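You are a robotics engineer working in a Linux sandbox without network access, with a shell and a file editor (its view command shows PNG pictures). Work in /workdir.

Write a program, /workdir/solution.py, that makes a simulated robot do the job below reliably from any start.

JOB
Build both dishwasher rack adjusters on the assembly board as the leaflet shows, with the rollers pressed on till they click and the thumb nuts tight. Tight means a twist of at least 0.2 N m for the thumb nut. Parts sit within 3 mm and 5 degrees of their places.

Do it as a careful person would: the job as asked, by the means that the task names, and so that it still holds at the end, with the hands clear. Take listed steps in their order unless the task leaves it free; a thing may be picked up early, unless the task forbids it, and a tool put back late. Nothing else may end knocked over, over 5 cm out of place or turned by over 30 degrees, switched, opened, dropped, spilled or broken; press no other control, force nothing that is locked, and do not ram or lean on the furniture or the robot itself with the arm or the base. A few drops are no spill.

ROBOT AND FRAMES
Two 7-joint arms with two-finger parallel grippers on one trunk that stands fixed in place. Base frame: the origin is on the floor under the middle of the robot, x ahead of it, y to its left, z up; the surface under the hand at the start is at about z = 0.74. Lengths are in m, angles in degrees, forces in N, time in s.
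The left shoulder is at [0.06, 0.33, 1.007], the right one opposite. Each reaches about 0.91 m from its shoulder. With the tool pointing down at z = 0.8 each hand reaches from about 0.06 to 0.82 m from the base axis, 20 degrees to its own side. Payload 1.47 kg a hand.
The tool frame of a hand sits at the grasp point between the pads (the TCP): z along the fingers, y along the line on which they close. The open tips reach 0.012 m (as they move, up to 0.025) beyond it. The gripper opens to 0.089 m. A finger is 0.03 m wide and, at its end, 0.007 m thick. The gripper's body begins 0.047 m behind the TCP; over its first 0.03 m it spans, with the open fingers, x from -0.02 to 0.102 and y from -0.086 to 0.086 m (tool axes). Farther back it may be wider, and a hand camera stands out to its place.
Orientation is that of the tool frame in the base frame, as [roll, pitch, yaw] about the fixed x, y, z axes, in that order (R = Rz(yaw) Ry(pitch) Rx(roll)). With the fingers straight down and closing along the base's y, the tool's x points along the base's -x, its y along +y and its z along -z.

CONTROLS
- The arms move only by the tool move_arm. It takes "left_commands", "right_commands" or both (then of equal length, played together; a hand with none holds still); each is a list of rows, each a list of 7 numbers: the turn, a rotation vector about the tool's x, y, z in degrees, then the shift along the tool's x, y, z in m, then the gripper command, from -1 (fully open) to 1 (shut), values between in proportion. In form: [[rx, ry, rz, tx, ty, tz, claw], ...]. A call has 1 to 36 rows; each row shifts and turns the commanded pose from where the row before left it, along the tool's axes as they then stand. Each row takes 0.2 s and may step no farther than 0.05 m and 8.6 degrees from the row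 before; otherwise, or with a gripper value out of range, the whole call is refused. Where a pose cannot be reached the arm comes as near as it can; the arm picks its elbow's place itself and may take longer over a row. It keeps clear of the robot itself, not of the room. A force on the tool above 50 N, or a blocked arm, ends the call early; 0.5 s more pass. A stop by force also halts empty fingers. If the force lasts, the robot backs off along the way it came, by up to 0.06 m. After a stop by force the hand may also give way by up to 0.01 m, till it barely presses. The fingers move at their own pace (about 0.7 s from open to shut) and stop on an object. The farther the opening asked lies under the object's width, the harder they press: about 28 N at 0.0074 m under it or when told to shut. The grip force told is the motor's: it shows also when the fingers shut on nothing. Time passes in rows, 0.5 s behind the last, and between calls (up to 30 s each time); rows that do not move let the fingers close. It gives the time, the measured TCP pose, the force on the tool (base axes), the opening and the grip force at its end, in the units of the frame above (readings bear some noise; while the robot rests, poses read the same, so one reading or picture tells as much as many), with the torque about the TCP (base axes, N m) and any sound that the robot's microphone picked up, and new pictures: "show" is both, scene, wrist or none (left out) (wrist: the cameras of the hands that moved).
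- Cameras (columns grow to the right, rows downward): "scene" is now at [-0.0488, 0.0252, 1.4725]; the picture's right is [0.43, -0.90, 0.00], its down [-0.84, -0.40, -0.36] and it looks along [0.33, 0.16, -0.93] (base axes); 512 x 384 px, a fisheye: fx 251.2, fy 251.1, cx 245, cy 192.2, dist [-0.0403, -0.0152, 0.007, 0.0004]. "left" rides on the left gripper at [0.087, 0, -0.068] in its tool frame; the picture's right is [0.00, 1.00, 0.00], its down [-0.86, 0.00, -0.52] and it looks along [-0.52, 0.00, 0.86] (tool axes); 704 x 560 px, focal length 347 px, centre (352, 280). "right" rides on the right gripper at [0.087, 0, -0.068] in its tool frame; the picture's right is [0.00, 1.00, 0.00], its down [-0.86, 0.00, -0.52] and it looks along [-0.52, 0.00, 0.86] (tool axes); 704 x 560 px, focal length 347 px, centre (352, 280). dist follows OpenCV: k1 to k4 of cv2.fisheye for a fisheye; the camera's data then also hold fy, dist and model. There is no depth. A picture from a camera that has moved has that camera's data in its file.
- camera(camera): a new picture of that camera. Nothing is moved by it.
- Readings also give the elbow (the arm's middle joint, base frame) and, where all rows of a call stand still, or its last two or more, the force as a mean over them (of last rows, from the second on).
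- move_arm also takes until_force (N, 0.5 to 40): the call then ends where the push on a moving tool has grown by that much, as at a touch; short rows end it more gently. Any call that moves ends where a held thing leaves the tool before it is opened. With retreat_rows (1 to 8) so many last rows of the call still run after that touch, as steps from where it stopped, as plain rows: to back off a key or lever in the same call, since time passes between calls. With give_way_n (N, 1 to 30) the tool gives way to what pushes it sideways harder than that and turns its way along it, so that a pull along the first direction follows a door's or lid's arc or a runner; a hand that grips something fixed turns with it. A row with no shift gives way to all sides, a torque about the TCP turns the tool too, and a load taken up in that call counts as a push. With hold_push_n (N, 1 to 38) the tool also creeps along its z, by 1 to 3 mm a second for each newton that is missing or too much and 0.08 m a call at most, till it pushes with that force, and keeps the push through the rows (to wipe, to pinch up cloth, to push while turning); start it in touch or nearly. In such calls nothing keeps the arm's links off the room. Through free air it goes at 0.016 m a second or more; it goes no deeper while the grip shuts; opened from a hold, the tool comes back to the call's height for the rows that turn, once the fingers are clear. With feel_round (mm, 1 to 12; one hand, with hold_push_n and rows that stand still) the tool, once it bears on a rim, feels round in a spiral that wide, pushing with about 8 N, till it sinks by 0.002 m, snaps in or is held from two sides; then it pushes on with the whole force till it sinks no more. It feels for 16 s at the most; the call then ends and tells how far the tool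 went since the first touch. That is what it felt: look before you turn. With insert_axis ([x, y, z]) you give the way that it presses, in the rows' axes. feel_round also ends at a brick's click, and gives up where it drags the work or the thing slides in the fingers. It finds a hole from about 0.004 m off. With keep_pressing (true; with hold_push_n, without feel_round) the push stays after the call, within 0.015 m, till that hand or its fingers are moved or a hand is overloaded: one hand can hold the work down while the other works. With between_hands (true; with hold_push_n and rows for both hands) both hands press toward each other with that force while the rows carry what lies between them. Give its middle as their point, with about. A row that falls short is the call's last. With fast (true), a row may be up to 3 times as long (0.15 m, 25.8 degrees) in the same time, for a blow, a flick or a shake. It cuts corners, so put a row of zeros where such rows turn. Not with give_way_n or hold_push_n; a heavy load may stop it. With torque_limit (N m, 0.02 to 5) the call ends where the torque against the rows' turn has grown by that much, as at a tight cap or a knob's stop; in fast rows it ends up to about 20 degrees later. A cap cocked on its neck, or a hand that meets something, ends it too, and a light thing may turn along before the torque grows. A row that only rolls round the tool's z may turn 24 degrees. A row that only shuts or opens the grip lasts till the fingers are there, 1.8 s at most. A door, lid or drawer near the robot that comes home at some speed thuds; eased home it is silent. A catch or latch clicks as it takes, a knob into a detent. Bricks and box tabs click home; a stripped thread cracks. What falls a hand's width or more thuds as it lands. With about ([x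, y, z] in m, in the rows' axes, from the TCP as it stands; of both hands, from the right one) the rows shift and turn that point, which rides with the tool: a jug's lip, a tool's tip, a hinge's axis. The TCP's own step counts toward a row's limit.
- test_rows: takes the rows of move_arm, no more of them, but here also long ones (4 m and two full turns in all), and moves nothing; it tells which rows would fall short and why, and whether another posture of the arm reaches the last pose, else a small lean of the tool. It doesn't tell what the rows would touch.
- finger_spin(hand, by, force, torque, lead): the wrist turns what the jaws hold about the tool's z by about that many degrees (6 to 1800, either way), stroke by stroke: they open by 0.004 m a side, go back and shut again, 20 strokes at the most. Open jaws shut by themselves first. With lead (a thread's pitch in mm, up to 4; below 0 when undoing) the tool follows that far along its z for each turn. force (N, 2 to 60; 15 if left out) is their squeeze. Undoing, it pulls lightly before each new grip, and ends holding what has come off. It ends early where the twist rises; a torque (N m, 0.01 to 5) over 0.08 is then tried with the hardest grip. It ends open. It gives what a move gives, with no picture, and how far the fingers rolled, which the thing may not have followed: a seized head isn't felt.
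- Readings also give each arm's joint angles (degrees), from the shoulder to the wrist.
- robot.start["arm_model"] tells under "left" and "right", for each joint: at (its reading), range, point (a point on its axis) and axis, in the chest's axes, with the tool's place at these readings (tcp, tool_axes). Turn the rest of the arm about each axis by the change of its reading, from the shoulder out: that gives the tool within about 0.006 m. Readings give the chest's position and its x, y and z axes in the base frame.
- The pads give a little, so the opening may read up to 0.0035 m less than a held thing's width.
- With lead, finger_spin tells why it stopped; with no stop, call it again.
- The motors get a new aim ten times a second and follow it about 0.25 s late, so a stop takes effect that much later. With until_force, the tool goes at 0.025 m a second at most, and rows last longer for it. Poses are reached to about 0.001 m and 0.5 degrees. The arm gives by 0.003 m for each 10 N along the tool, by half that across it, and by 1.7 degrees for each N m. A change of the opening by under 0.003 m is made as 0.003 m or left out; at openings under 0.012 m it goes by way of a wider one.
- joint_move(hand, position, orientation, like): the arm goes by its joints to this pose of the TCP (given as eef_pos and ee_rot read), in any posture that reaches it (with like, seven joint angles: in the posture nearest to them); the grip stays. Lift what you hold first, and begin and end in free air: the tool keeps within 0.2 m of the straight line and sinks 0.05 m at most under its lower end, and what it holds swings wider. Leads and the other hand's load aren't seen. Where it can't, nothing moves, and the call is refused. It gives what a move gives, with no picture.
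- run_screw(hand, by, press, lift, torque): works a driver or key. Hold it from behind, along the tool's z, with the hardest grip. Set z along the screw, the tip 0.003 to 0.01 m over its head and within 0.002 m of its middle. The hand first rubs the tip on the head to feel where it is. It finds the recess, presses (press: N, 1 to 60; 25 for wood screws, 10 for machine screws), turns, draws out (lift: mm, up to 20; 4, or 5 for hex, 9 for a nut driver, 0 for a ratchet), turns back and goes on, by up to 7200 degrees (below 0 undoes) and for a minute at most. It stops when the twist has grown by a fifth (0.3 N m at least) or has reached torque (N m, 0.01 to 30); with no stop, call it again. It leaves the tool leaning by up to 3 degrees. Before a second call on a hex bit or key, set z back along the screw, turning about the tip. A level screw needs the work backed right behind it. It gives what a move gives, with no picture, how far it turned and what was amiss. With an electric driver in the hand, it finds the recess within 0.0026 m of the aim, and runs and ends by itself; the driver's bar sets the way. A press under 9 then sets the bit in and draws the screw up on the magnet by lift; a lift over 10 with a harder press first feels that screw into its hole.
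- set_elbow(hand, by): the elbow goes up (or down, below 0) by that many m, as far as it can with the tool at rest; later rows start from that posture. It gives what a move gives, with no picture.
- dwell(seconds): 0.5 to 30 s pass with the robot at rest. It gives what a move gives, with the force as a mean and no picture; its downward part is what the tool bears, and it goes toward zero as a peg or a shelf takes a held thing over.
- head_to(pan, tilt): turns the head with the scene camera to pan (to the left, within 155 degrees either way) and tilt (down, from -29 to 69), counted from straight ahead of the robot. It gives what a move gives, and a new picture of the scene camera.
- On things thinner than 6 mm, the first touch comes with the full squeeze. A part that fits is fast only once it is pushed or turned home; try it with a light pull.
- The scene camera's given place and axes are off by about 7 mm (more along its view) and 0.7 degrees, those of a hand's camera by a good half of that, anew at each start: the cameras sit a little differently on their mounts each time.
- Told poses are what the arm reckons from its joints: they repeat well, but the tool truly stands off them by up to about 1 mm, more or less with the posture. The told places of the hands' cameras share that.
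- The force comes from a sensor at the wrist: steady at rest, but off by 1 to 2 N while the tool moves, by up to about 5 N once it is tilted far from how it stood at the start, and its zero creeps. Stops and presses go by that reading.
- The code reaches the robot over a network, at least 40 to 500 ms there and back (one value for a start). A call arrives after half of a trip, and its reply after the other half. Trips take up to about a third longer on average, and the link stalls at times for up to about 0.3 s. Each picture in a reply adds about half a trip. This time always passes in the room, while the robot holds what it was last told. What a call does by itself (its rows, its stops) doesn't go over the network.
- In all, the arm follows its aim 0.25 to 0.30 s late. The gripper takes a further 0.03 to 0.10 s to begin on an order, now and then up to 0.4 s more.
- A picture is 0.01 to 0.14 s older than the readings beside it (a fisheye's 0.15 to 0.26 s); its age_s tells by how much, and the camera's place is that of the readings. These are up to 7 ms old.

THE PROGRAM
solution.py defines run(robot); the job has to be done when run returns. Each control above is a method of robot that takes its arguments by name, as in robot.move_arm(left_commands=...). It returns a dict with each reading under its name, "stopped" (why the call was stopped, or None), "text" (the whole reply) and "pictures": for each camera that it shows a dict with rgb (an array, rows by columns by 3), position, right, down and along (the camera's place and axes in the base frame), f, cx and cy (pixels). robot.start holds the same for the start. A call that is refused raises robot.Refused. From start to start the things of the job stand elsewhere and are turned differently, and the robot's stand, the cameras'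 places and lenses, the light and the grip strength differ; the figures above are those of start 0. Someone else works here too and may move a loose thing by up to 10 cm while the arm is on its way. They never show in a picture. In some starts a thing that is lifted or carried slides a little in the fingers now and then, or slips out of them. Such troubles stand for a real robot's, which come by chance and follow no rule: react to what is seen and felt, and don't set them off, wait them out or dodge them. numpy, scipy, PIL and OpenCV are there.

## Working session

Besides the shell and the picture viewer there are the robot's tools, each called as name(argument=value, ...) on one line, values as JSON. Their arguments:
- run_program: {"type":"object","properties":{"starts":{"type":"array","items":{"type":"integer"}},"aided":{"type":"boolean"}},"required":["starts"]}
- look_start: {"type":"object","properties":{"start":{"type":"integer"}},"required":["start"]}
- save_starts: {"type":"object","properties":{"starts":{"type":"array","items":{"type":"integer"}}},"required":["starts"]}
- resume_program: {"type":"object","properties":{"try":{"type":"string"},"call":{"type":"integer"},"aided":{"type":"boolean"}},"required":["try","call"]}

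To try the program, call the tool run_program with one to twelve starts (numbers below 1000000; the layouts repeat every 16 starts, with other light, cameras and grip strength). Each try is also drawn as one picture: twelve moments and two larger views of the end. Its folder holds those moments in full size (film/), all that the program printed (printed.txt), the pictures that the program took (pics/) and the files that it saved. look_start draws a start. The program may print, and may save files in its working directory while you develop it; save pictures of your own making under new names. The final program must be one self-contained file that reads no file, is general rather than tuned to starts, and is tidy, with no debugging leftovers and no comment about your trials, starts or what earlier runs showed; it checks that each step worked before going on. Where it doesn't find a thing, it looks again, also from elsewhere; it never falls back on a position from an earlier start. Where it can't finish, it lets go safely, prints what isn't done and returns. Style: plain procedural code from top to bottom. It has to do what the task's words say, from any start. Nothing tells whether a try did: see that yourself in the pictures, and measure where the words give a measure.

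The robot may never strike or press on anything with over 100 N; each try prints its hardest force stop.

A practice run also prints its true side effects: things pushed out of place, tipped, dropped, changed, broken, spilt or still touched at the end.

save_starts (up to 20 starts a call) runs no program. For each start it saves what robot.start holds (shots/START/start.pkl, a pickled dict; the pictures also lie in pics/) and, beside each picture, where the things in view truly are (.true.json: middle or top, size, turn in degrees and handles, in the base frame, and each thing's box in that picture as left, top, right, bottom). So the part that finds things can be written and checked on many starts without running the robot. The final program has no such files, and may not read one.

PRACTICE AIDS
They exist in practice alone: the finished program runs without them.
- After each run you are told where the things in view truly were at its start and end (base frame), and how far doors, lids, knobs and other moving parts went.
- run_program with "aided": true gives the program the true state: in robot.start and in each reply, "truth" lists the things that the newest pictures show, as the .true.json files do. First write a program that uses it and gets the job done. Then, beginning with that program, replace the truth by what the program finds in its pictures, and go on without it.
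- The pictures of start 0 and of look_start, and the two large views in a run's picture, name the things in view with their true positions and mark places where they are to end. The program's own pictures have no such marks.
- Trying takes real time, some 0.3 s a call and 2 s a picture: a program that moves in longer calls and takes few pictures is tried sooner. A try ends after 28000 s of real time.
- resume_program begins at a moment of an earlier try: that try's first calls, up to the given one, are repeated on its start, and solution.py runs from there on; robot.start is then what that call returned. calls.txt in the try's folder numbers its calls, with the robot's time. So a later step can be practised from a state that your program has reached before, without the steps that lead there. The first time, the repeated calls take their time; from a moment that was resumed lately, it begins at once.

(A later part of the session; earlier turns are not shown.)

View /workdir/pics/all_right.png

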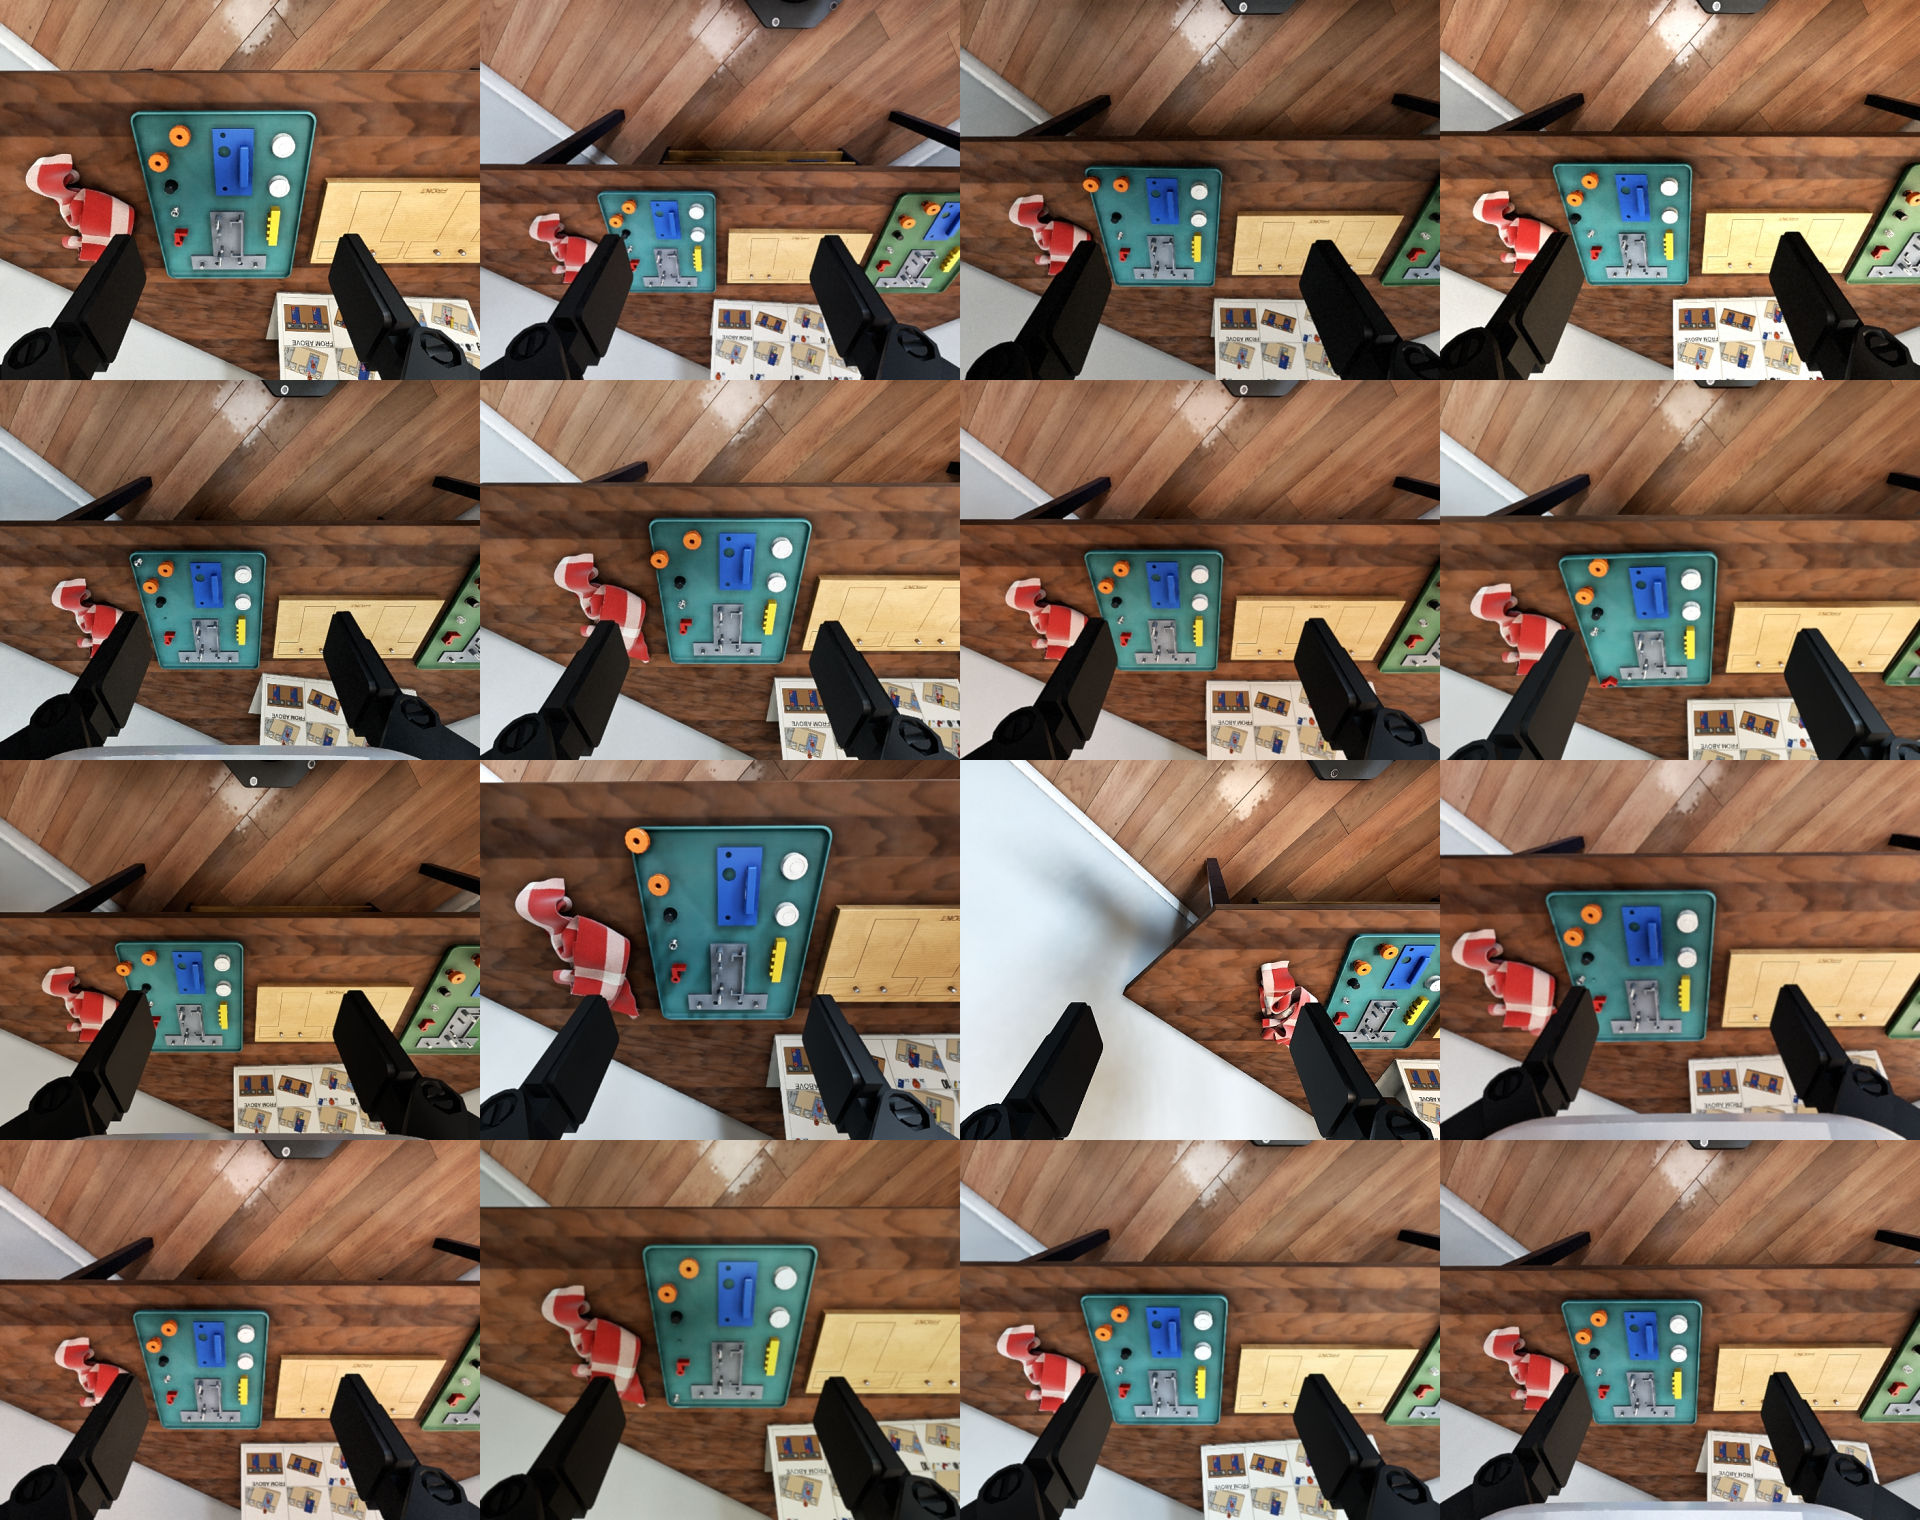

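View /workdir/pics/all_left.png

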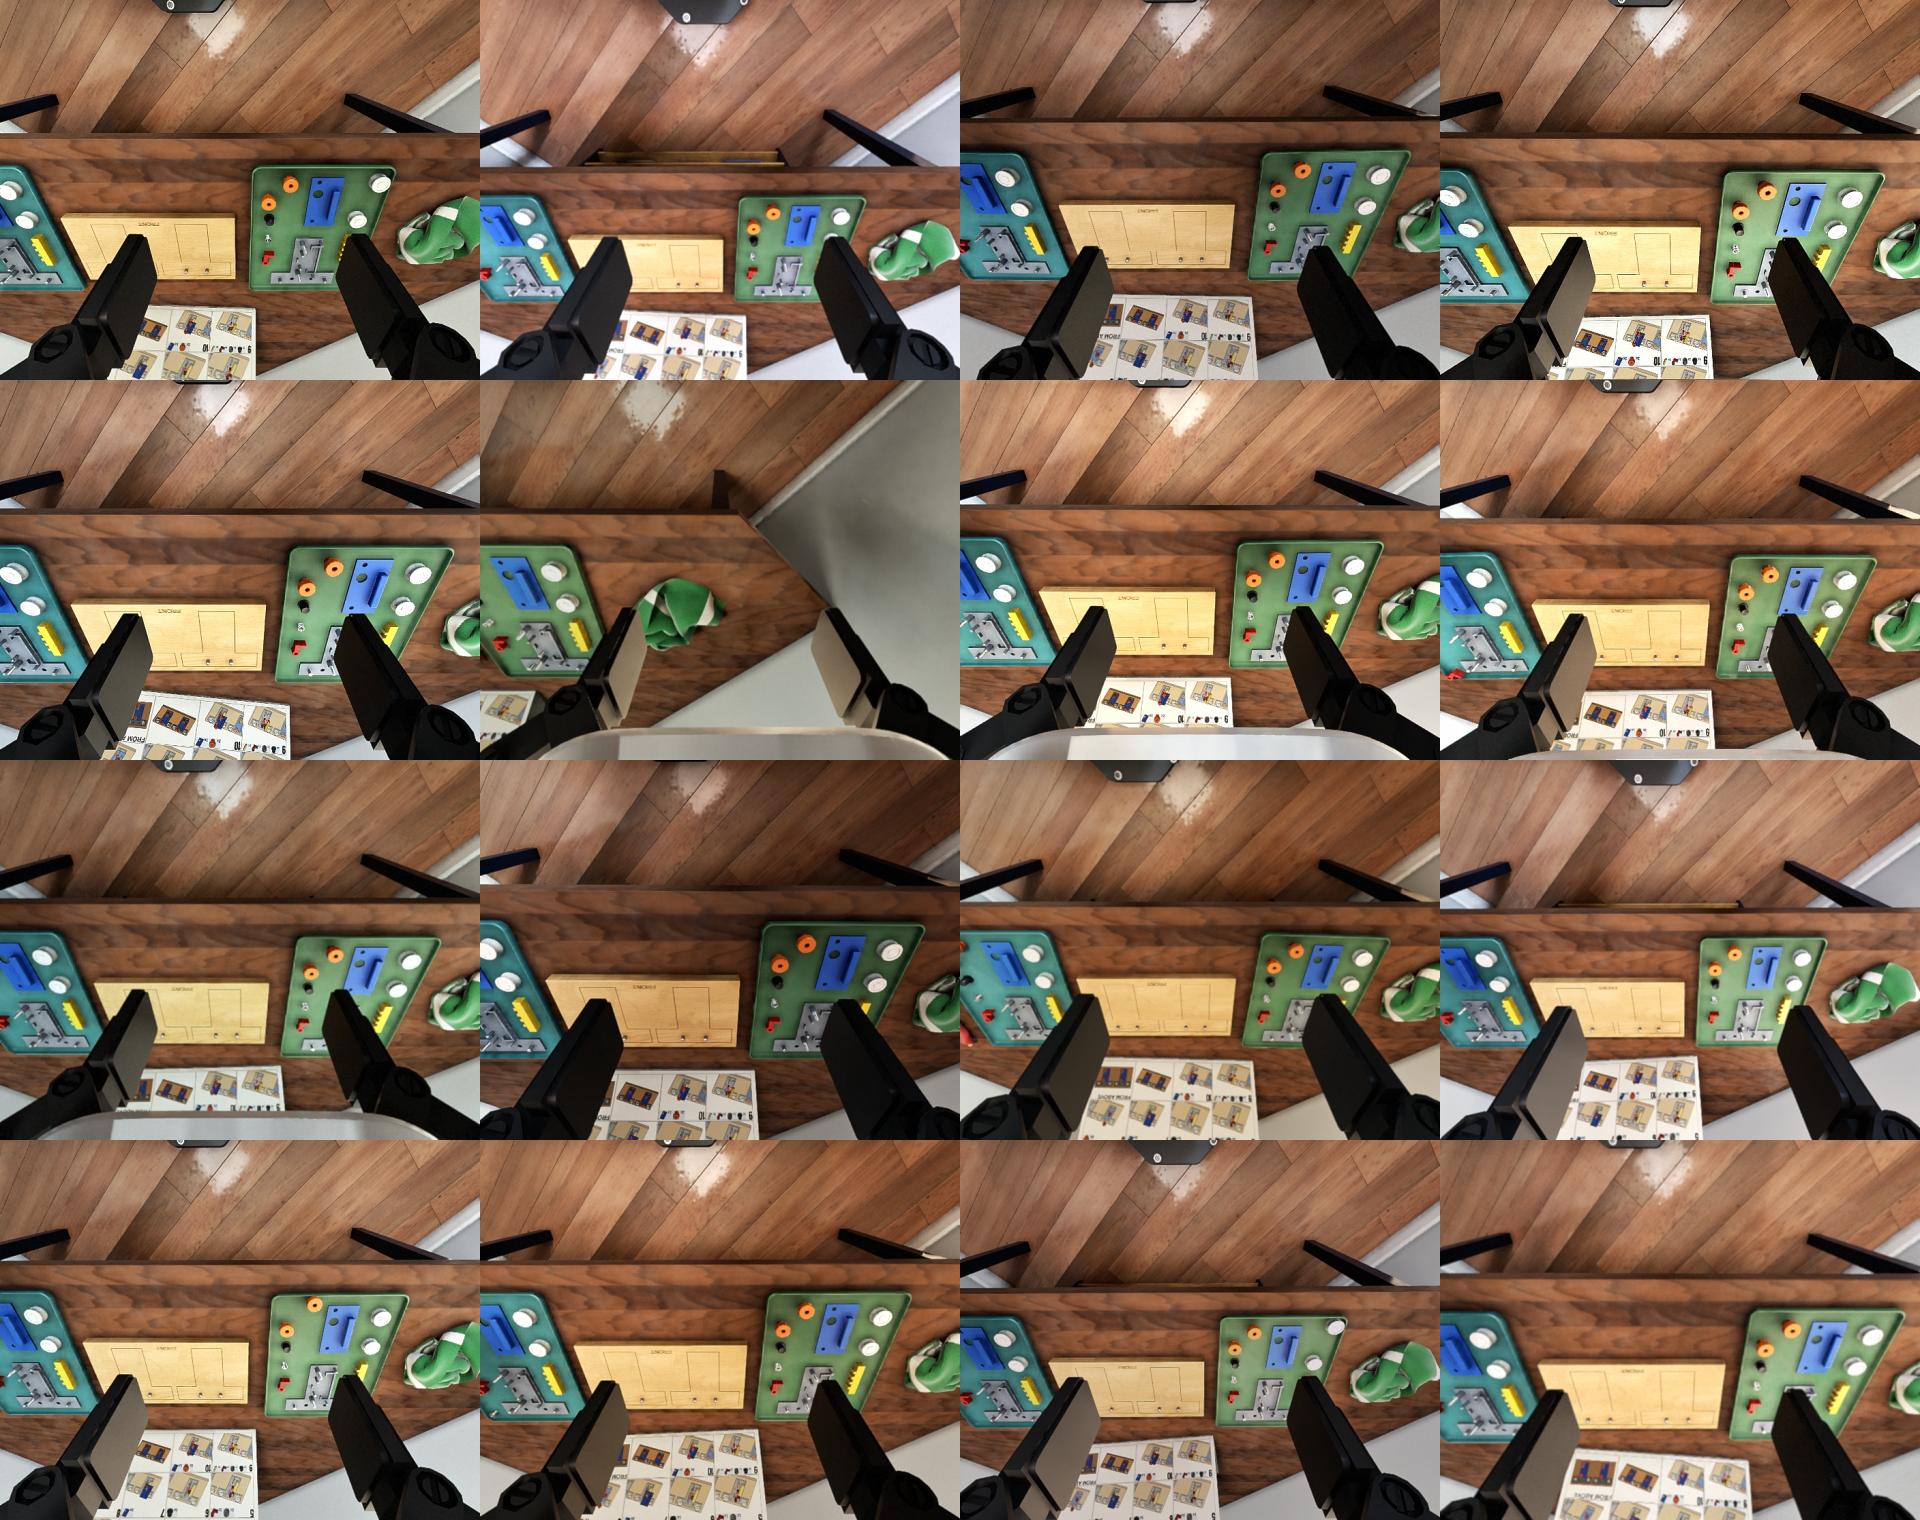

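```bash
mkdir -p /workdir/dev; cd /workdir; cat > dev/base.py <<'EOF'
import numpy as np, cv2, pickle, json
from scipy.spatial.transform import Rotation as Rot

DOWN = np.diag([-1.0, 1.0, -1.0])
S = {}

def note(r):
    S['r'] = r
    return r

def pose(hand):
    r = S['r']
    return np.array(r[hand + '_eef_pos']), Rot.from_euler('xyz', r[hand + '_ee_rot'], degrees=True).as_matrix()

def ori(yaw=0, pitch=0, roll=0):
    """pitch>0: fingers point forward (+x)"""
    return Rot.from_euler('z', yaw, degrees=True).as_matrix() @ Rot.from_euler('y', -pitch, degrees=True).as_matrix() @ Rot.from_euler('x', roll, degrees=True).as_matrix() @ DOWN

def rows_to(p0, R0, p1, R1, claw, step=0.04, turn=8.0):
    rv = Rot.from_matrix(R0.T @ R1).as_rotvec(degrees=True)
    n = max(1, int(np.ceil(max(np.linalg.norm(p1 - p0) / step, np.linalg.norm(rv) / turn))))
    rows = []
    R = R0
    for i in range(n):
        rows.append([*(rv / n), *(R.T @ (p1 - p0) / n), claw])
        R = R @ Rot.from_rotvec(rv / n, degrees=True).as_matrix()
    return [[float(v) for v in row] for row in rows]

def go(robot, hand, p, R, claw=-1, step=0.04, **kw):
    p0, R0 = pose(hand)
    rows = rows_to(p0, R0, np.array(p, float), R, claw, step)
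    while rows:
        r = note(robot.move_arm(**{hand + '_commands': rows[:36]}, **kw))
        rows = rows[36:]
    p2, R2 = pose(hand)
    print(hand, 'go', np.round(p, 4), 'err', np.round((p2 - p) * 1000, 1), np.round(Rot.from_matrix(R2 @ R.T).as_rotvec(degrees=True), 2), r['stopped'], r[hand + '_joint angles'])
    return r

def snap(robot, cam, name):
    r = robot.camera(camera=cam)
    pic = r['pictures'][cam]
    pickle.dump({'pic': pic, 'r': {k: v for k, v in S['r'].items() if k != 'pictures'}, 'truth': r.get('truth')}, open(name + '.pkl', 'wb'))
    return r
EOF
cat dev/base.py > solution.py; cat >> solution.py <<'EOF'

def run(robot):
    note(robot.start)
    print(json.dumps(robot.start.get('truth')))
    r = go(robot, 'left', [0.5, 0.35, 1.0], ori())
    print(r['text'])
    r = go(robot, 'right', [0.60, -0.1, 1.0], ori(0, 20))
    r = go(robot, 'right', [0.70, 0.0, 0.98], ori(0, 20))
    r = snap(robot, 'right', 'leaf0')
    print(r['text']); print(r.keys())
    for i, (y, z) in enumerate([(0.0, 0.93), (0.07, 0.93), (-0.07, 0.93), (-0.07, 0.87), (0.07, 0.87)]):
        go(robot, 'right', [0.76, y, z], ori(0, 20))
        snap(robot, 'right', 'leaf%d' % (i + 1))
    go(robot, 'right', [0.70, -0.07, 0.9], ori(0, 0))
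    snap(robot, 'right', 'board')
    for i, (x, y) in enumerate([(0.72, -0.296), (0.58, -0.29), (0.68, -0.37), (0.68, -0.22)]):
        go(robot, 'right', [x, y, 0.83], ori(0, 0))
        snap(robot, 'right', 'tray%d' % i)
EOF
```

```text
(no output)
```

run_program(starts=[0], aided=true)

```text
start 0: the program ran to its end; ended at 24 s after 24 calls; force stops 0; side effects: none; picture: runs/002_start0/film.png
truly, at the start (base frame, m): assembly board middle [0.692, 0.014, 0.755], turned -90.0 degrees; adjuster carrier middle [0.736, 0.324, 0.762], turned -90.0 degrees; toothed slider middle [0.696, 0.4, 0.751], turned -90.0 degrees; ratchet pawl middle [0.72, 0.243, 0.751], turned -90.0 degrees; button spring middle [0.666, 0.24, 0.749], turned -90.0 degrees; adjuster button middle [0.618, 0.24, 0.752], turned -90.0 degrees; adjuster cover middle [0.582, 0.336, 0.752], turned -90.0 degrees; adjuster carrier middle [0.736, -0.296, 0.762], turned -90.0 degrees; toothed slider middle [0.696, -0.22, 0.751], turned -90.0 degrees; ratchet pawl middle [0.72, -0.376, 0.751], turned -90.0 degrees; button spring middle [0.666, -0.38, 0.749], turned -90.0 degrees; adjuster button middle [0.618, -0.38, 0.752], turned -90.0 degrees; adjuster cover middle [0.582, -0.284, 0.752], turned -90.0 degrees; rail roller middle [0.616, 0.404, 0.752], turned -90.0 degrees; thumb nut middle [0.571, 0.234, 0.756], turned -90.0 degrees; rail roller middle [0.537, 0.422, 0.752], turned -111.0 degrees
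truly, at the end (base frame, m): assembly board middle [0.692, 0.014, 0.755], turned -90.0 degrees; adjuster carrier middle [0.736, 0.324, 0.762], turned -90.0 degrees; toothed slider middle [0.696, 0.4, 0.751], turned -90.0 degrees; ratchet pawl middle [0.72, 0.243, 0.751], turned -90.0 degrees; button spring middle [0.666, 0.24, 0.749], turned -90.0 degrees; adjuster button middle [0.618, 0.24, 0.752], turned -90.0 degrees; adjuster cover middle [0.582, 0.336, 0.752], turned -90.0 degrees; adjuster carrier middle [0.736, -0.296, 0.762], turned -90.0 degrees; toothed slider middle [0.696, -0.22, 0.751], turned -90.0 degrees; ratchet pawl middle [0.72, -0.376, 0.751], turned -90.0 degrees; button spring middle [0.666, -0.38, 0.749], turned -90.0 degrees; adjuster cover middle [0.582, -0.284, 0.752], turned -90.0 degrees; rail roller middle [0.616, 0.404, 0.752], turned -90.0 degrees; thumb nut middle [0.571, 0.234, 0.756], turned -90.0 degrees; rail roller middle [0.537, 0.422, 0.752], turned -111.0 degrees; thumb nut middle [0.534, 0.268, 0.756], turned -90.0 degrees
": [0.03, 0.03, 0.016], "yaw": -111.0, "tilt": 0, "foot_top_z": [0.744, 0.76]}]
left go [0.5  0.35 1.  ] err [-0.1  0.4  0.2] [-0.1  0.1 -0.1] None [59.2, -13.0, -57.3, 118.5, -11.6, 69.1, -173.3]
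time_s: 1.6
left_eef_pos: [0.4999, 0.3504, 1.0002]
left_ee_rot: [-179.9, -0.1, 179.9]
left_ft_force: [-0.1, -0.5, -0.5]
left_moment: [0.06, -0.02, -0.02]
left_grip_width: 0.0887
left_grasp_force: 0.0
left_joint angles: [59.2, -13.0, -57.3, 118.5, -11.6, 69.1, -173.3]
left_elbow: [0.078, 0.385, 1.2991]
right_eef_pos: [0.5186, -0.2761, 0.9939]
right_ee_rot: [180.0, 0.1, -180.0]
right_ft_force: [0.0, 0.0, -0.1]
right_moment: [-0.01, 0.0, 0.0]
right_grip_width: 0.0887
right_grasp_force: 0.0
right_joint angles: [-79.1, 33.6, 101.3, 113.3, -34.0, 76.7, -146.8]
right_elbow: [0.1401, -0.471, 1.2569]
left joints allow a turn about the tool's z of: [40.0, -350.0]
chest position: [-0.0003, -0.0001, 1.007]
chest axes: [[1.0, 0.0001, 0.0], [-0.0001, 1.0, 0.0001], [0.0, -0.0001, 1.0]]
head pan, tilt: [25.4, 68.8]
right go [ 0.6 -0.1  1. ] err [0.1 0.8 0.3] [-0.  0.  0.] None [-39.5, 27.6, 77.1, 104.3, -45.2, 58.3, -127.0]
right go [0.7  0.   0.98] err [ 0.1 -1.5  0.9] [ 0.09 -0.1   0.03] None [-0.3, 50.2, 56.3, 64.0, -55.6, 71.1, -128.2]
taken
dict_keys(['stopped', 'text', 'taken', 'truth', 'pictures'])
right go [0.76 0.   0.93] err [-0.8 -0.1 -1.4] [0.09 0.1  0.03] None [11.3, 65.0, 50.3, 39.6, -57.6, 72.6, -137.0]
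right go [0.76 0.07 0.93] err [ -1.3 -51.1  -0.9] [-0.19 -0.2   0.03] None [23.6, 72.9, 43.4, 17.5, -53.2, 77.9, -143.6]
right go [ 0.76 -0.07  0.93] err [ 0.8 -0.2 -0.2] [ 0.09  0.1  -0.07] None [-3.3, 56.4, 51.3, 59.2, -54.9, 65.5, -136.4]
right go [ 0.76 -0.07  0.87] err [-0.1  0.  -0.3] [ 0.09 -0.   -0.17] None [-4.1, 59.1, 48.5, 64.2, -57.2, 58.7, -133.0]
right go [0.76 0.07 0.87] err [ -1.2 -31.8  -0.1] [-0.19 -0.    0.13] None [23.1, 76.2, 43.0, 21.9, -54.4, 71.9, -139.9]
right go [ 0.7  -0.07  0.9 ] err [ 0.1  0.  -0.1] [-0.  -0.1 -0. ] None [0.6, 62.0, 54.2, 48.1, -45.9, 85.8, -142.2]
right go [ 0.72  -0.296  0.83 ] err [-0.8  1.  -0.1] [ 0.1  0.2 -0. ] None [-28.6, 59.8, 54.9, 70.1, -47.6, 72.9, -155.0]
right go [ 0.58 -0.29  0.83] err [-0.2 -0.4 -0.3] [ 0.1  0.1 -0. ] None [-54.2, 42.8, 67.6, 112.1, -47.0, 58.9, -144.5]
right go [ 0.68 -0.37  0.83] err [ 0.7 -1.   0. ] [ 0.1  0.2 -0. ] None [-43.3, 54.5, 58.1, 84.0, -47.8, 68.6, -158.2]
right go [ 0.68 -0.22  0.83] err [-1.1 -0.9 -0.3] [-0.1  0.  -0. ] None [-28.4, 55.5, 57.9, 82.0, -48.4, 69.3, -144.6]
```

```bash
cd /workdir; ls -R runs | head -100; cat runs/002_start0/calls.txt | head -30
```

```text
runs:
002_start0

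runs/002_start0:
board.pkl
calls.txt
film
film.png
leaf0.pkl
leaf1.pkl
leaf2.pkl
leaf3.pkl
leaf4.pkl
leaf5.pkl
pics
printed.txt
solution.py
tray0.pkl
tray1.pkl
tray2.pkl
tray3.pkl

runs/002_start0/film:
00_0s.png
01_0s.png
02_6s.png
03_6s.png
04_11s.png
05_11s.png
06_18s.png
07_18s.png
08_24s.png
09_24s.png
10_24s.png
11_24s.png

runs/002_start0/pics:
000_left.json
000_left.png
000_right.json
000_right.png
000_scene.json
000_scene.png
005_right.json
005_right.png
007_right.json
007_right.png
009_right.json
009_right.png
012_right.json
012_right.png
014_right.json
014_right.png
016_right.json
016_right.png
018_right.json
018_right.png
021_right.json
021_right.png
023_right.json
023_right.png
025_right.json
025_right.png
028_right.json
028_right.png
1 1.6 s move_arm
2 3.4 s move_arm
3 5.5 s move_arm
4 5.6 s camera
5 6.9 s move_arm
6 7.0 s camera
7 8.8 s move_arm
8 8.8 s camera
9 11.0 s move_arm
10 11.0 s camera
11 12.1 s move_arm
12 12.1 s camera
13 13.7 s move_arm
14 13.7 s camera
15 15.3 s move_arm
16 15.4 s camera
17 18.0 s move_arm
18 18.0 s camera
19 19.6 s move_arm
20 19.6 s camera
21 21.8 s move_arm
22 21.9 s camera
23 24.1 s move_arm
24 24.1 s camera
```

```bash
cd /workdir; python3 -c "
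import cv2,pickle
for i in range(6):
    p=pickle.load(open(f'runs/002_start0/leaf{i}.pkl','rb'))['pic']
    im=cv2.rotate(p['rgb'][:,:,::-1],cv2.ROTATE_180)
    cv2.imwrite(f'pics/leaf{i}.png',cv2.resize(im,None,fx=2,fy=2,interpolation=cv2.INTER_CUBIC))
"
```

```text
(no output)
```

View /workdir/pics/leaf1.png

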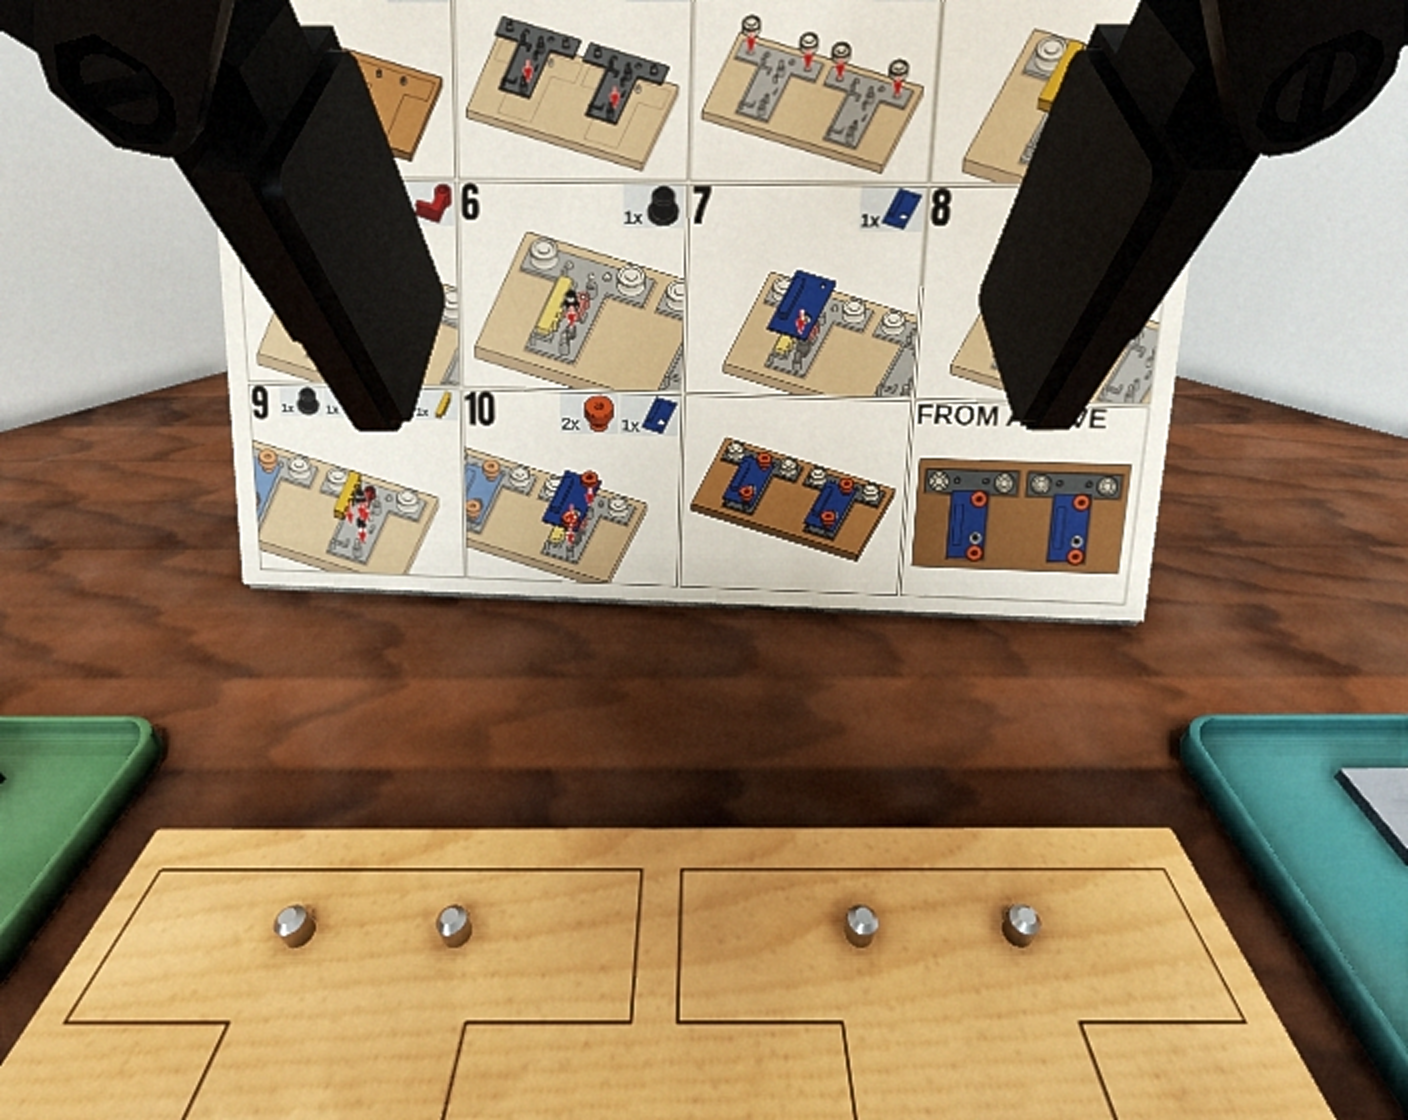

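View /workdir/runs/002_start0/film.png

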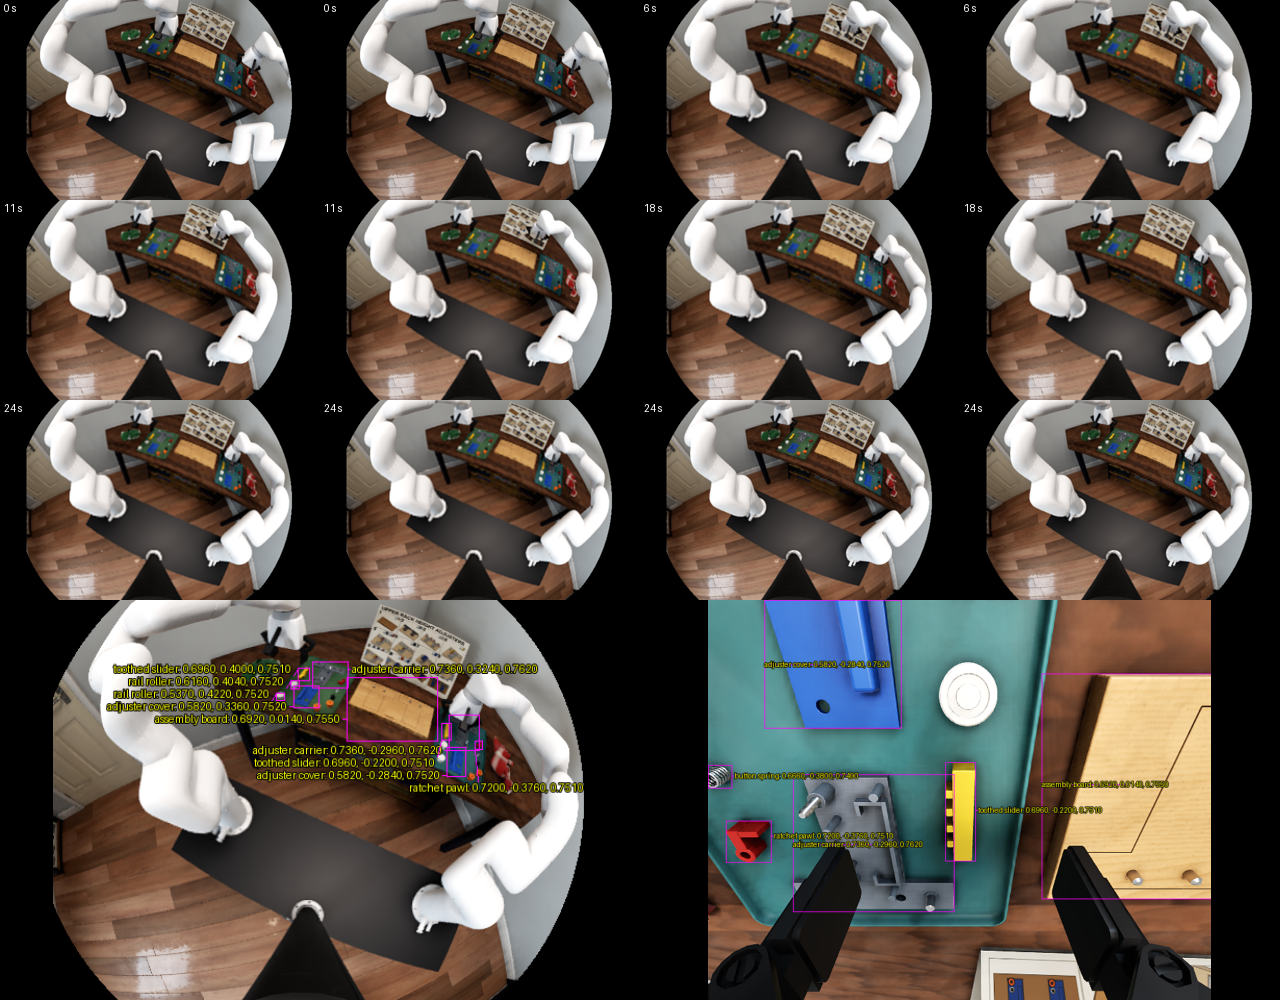

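```bash
cd /workdir; cat > dev/cam.py <<'EOF'
import numpy as np, cv2, pickle
def load(p): return pickle.load(open(p,'rb'))
def ray(pic,u,v):
    d=pic['along']+pic['right']*(u-pic['cx'])/pic['f']+pic['down']*(v-pic['cy'])/pic['f']
    return d/np.linalg.norm(d)
def onz(pic,u,v,z):
    d=ray(pic,u,v); return pic['position']+d*(z-pic['position'][2])/d[2]
def proj(pic,P):
    d=np.asarray(P,float)-pic['position']
    w=d@pic['along']
    return np.stack([pic['cx']+pic['f']*(d@pic['right'])/w, pic['cy']+pic['f']*(d@pic['down'])/w],-1)
def tri(obs):
    A=np.zeros((3,3));b=np.zeros(3)
    for pic,u,v in obs:
        d=ray(pic,u,v);M=np.eye(3)-np.outer(d,d);A+=M;b+=M@pic['position']
    return np.linalg.solve(A,b)
EOF
cd dev; python3 -c "
from cam import *
p=load('../runs/002_start0/leaf1.pkl')['pic']
for u,v in [(245,588),(1145,625)]:
    print(onz(p,704-u/2,560-v/2,0.74))
d=load('../shots/0/start.pkl')
"; cd ..; python3 -c "
import cv2
ims=[cv2.resize(cv2.imread(f'pics/leaf{i}.png'),None,fx=.5,fy=.5) for i in (0,2,3,4)]
import numpy as np
cv2.imwrite('pics/m.png',np.vstack([np.hstack(ims[:2]),np.hstack(ims[2:])]))"
```

```text
[0.91048396 0.22422631 0.74      ]
[ 0.88450064 -0.20343582  0.74      ]
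```

View /workdir/pics/m.png

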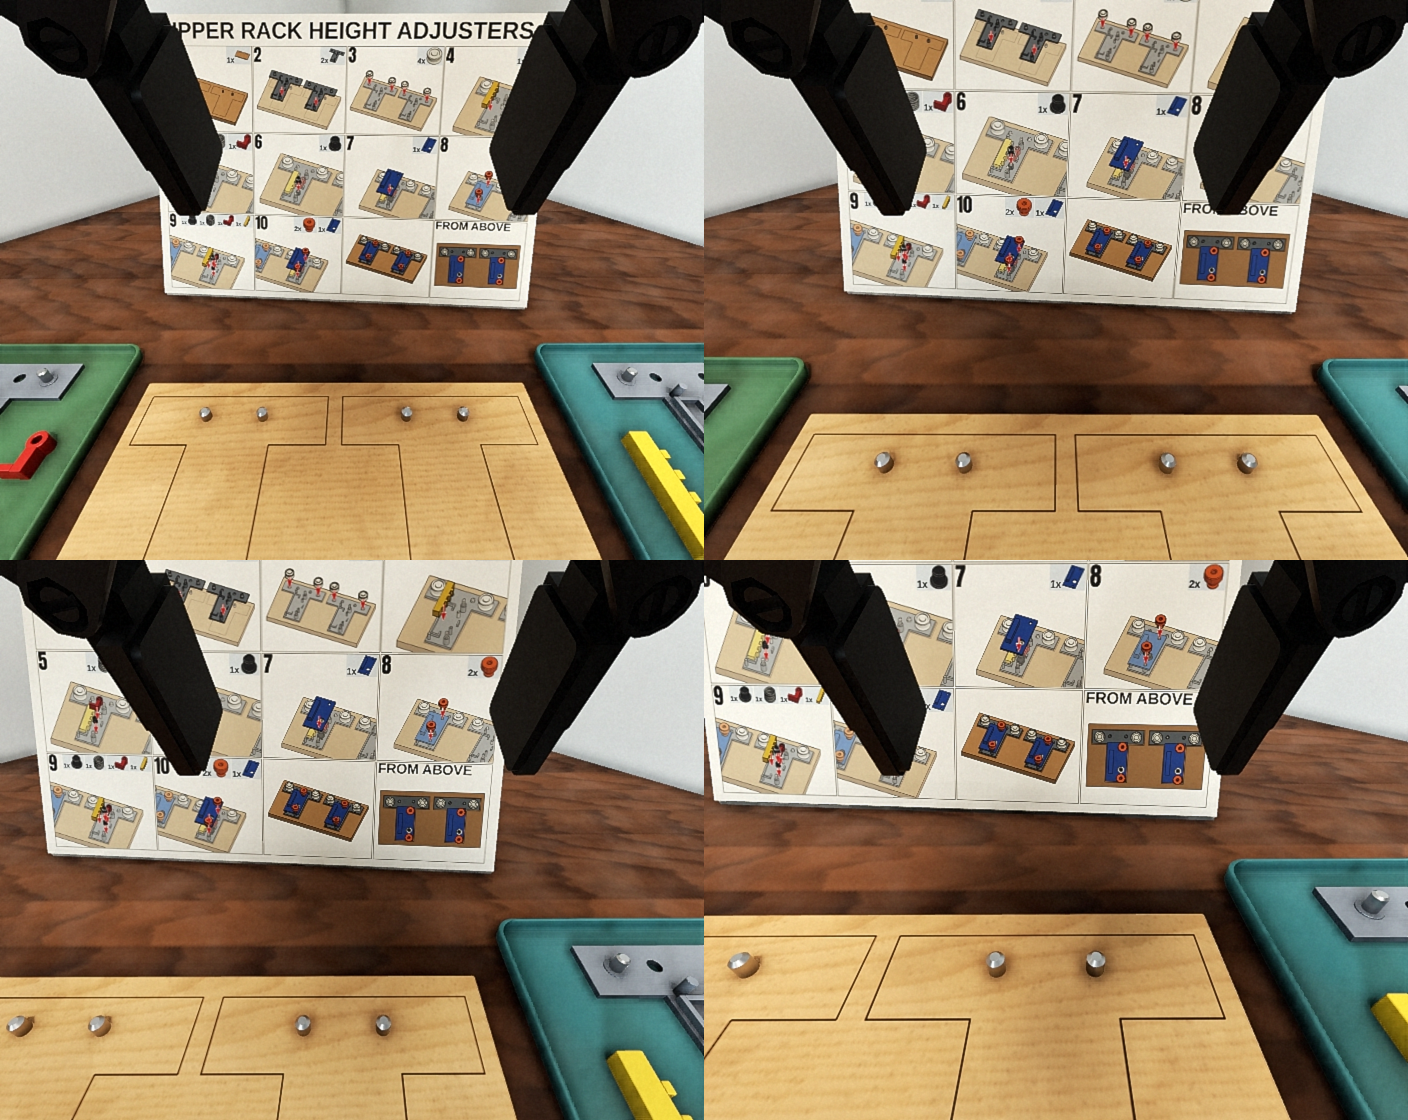

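```bash
cd /workdir/dev; python3 -c "
from cam import *
L=[load(f'../runs/002_start0/leaf{i}.pkl')['pic'] for i in range(6)]
f=lambda i,u,v:(L[i],704-u,560-v)
print(tri([f(0,349,143),f(3,267,105),f(4,254,17)]))
print(tri([f(0,444,145),f(3,382,108),f(4,391,18)]))
print(tri([f(0,172,222),f(3,52,205),f(4,15,137)]))
ims=[cv2.rotate(load(f'../runs/002_start0/tray{i}.pkl')['pic']['rgb'][:,:,::-1],cv2.ROTATE_180) for i in range(4)]
cv2.imwrite('../pics/m.png',np.vstack([np.hstack(ims[:2]),np.hstack(ims[2:])]))
"
```

```text
[0.97970929 0.00145757 0.8951738 ]
[ 0.97044379 -0.09833183  0.8951364 ]
[0.94828251 0.20474606 0.81773084]
```

View /workdir/pics/m.png

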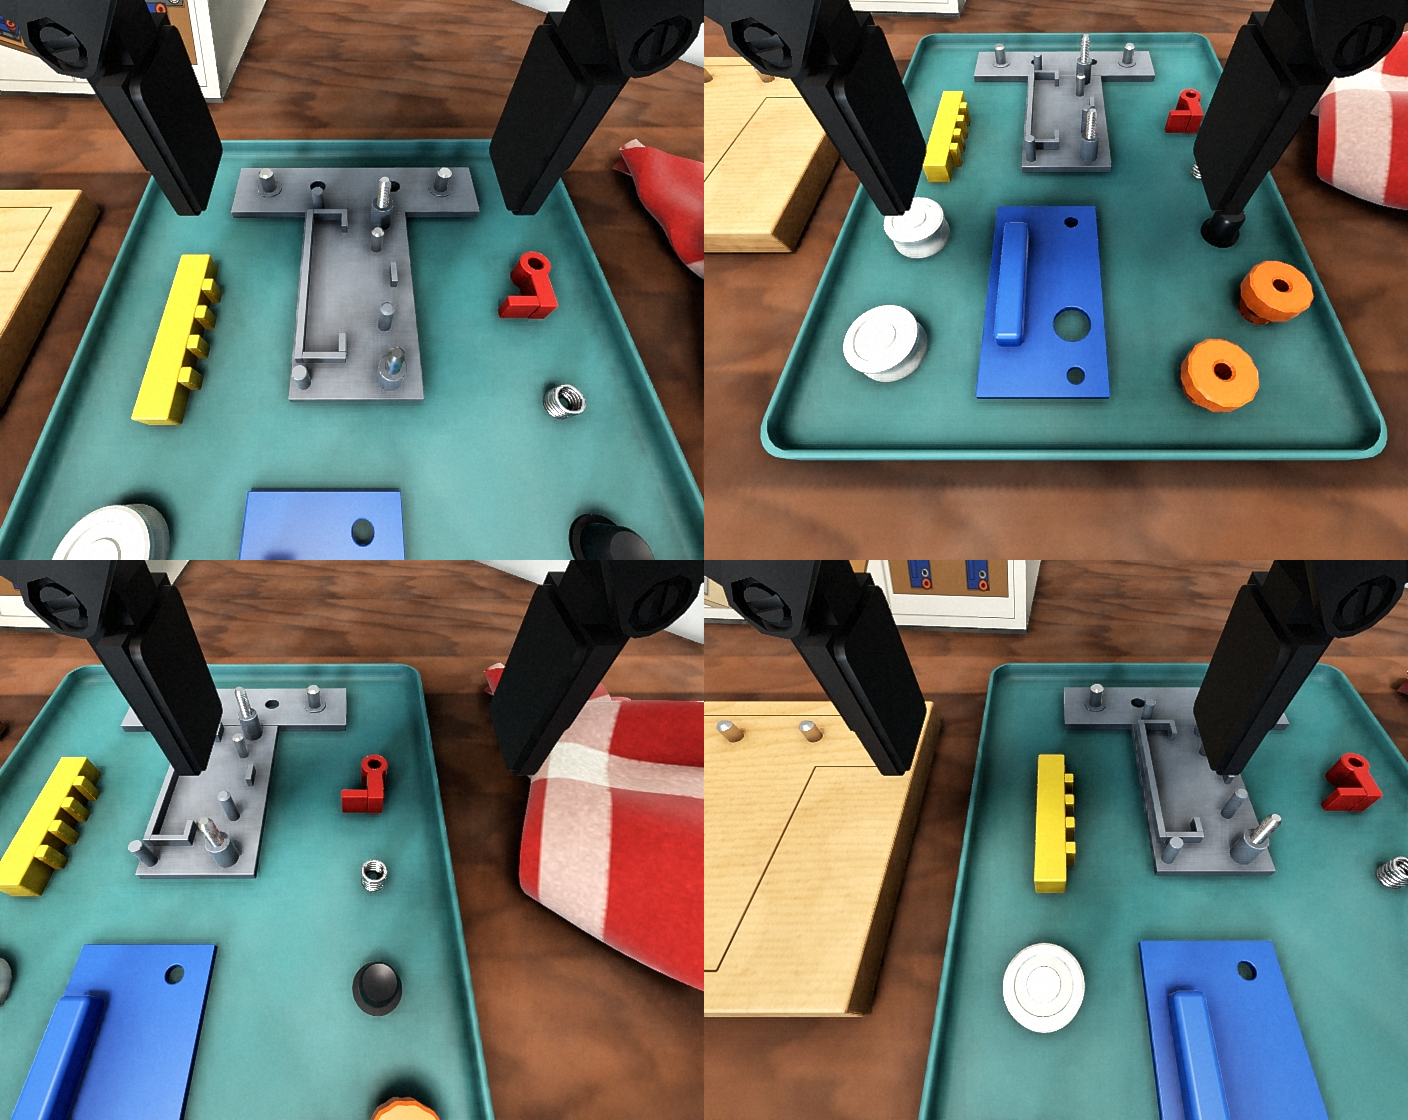

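```bash
cd /workdir; cat dev/base.py > solution.py; cat >> solution.py <<'EOF'

CAM = np.array([0.087, 0, -0.068]); AL = np.array([-0.52, 0, 0.855])
def aim(robot, hand, P, R, d, name):
    p = np.array(P) - R @ (AL * d + CAM)
    go(robot, hand, p, R)
    snap(robot, hand, name)

def run(robot):
    note(robot.start)
    go(robot, 'left', [0.5, 0.35, 1.0], ori())
    go(robot, 'right', [0.60, -0.1, 1.0], ori(0, 20))
    for hand, cols in (('right', (3, 2)), ('left', (0, 1))):
        go(robot, hand, [0.70, 0.1 if hand == 'left' else -0.1, 1.0], ori(0, 40))
        for c in cols:
            y = 0.155 - 0.1015 * c
            for r_ in ((0, 1, 2) if c in (3, 0) else (2, 1, 0)):
                s = 0.225 - 0.087 * r_ + 0.01
                P = [0.897 + 0.47 * s + 0.06 * y, y, 0.74 + 0.88 * s]
                aim(robot, hand, P, ori(0, 36), 0.165, 'panel%02d' % (r_ * 4 + c + 1))
        p, R = pose(hand)
        go(robot, hand, [0.7, p[1], 1.0], R)
        go(robot, hand, [0.55, 0.35 if hand == 'left' else -0.3, 0.95], ori())
    k = 0
    for P in ([0.736, -0.296, 0.755], [0.67, -0.37, 0.75], [0.57, -0.35, 0.75], [0.60, -0.26, 0.75]):
        for yaw, pitch, d in ((0, -31, 0.2), (0, 0, 0.17), (0, 25, 0.17), (60, 20, 0.17), (90, 0, 0.17), (-60, 20, 0.17), (-90, 0, 0.17), (0, 0, 0.25)):
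            p, R = pose('right')
            R1 = ori(yaw, pitch)
            p1 = np.array(P) - R1 @ (AL * d + CAM)
            if p1[2] < 0.80:
                d += 0.02
            go(robot, 'right', [p[0], p[1], 0.87], R)
            go(robot, 'right', [p1[0], p1[1], 0.87], R1)
            aim(robot, 'right', P, R1, d, 'view%02d' % k)
            k += 1
EOF
```

```text
(no output)
```

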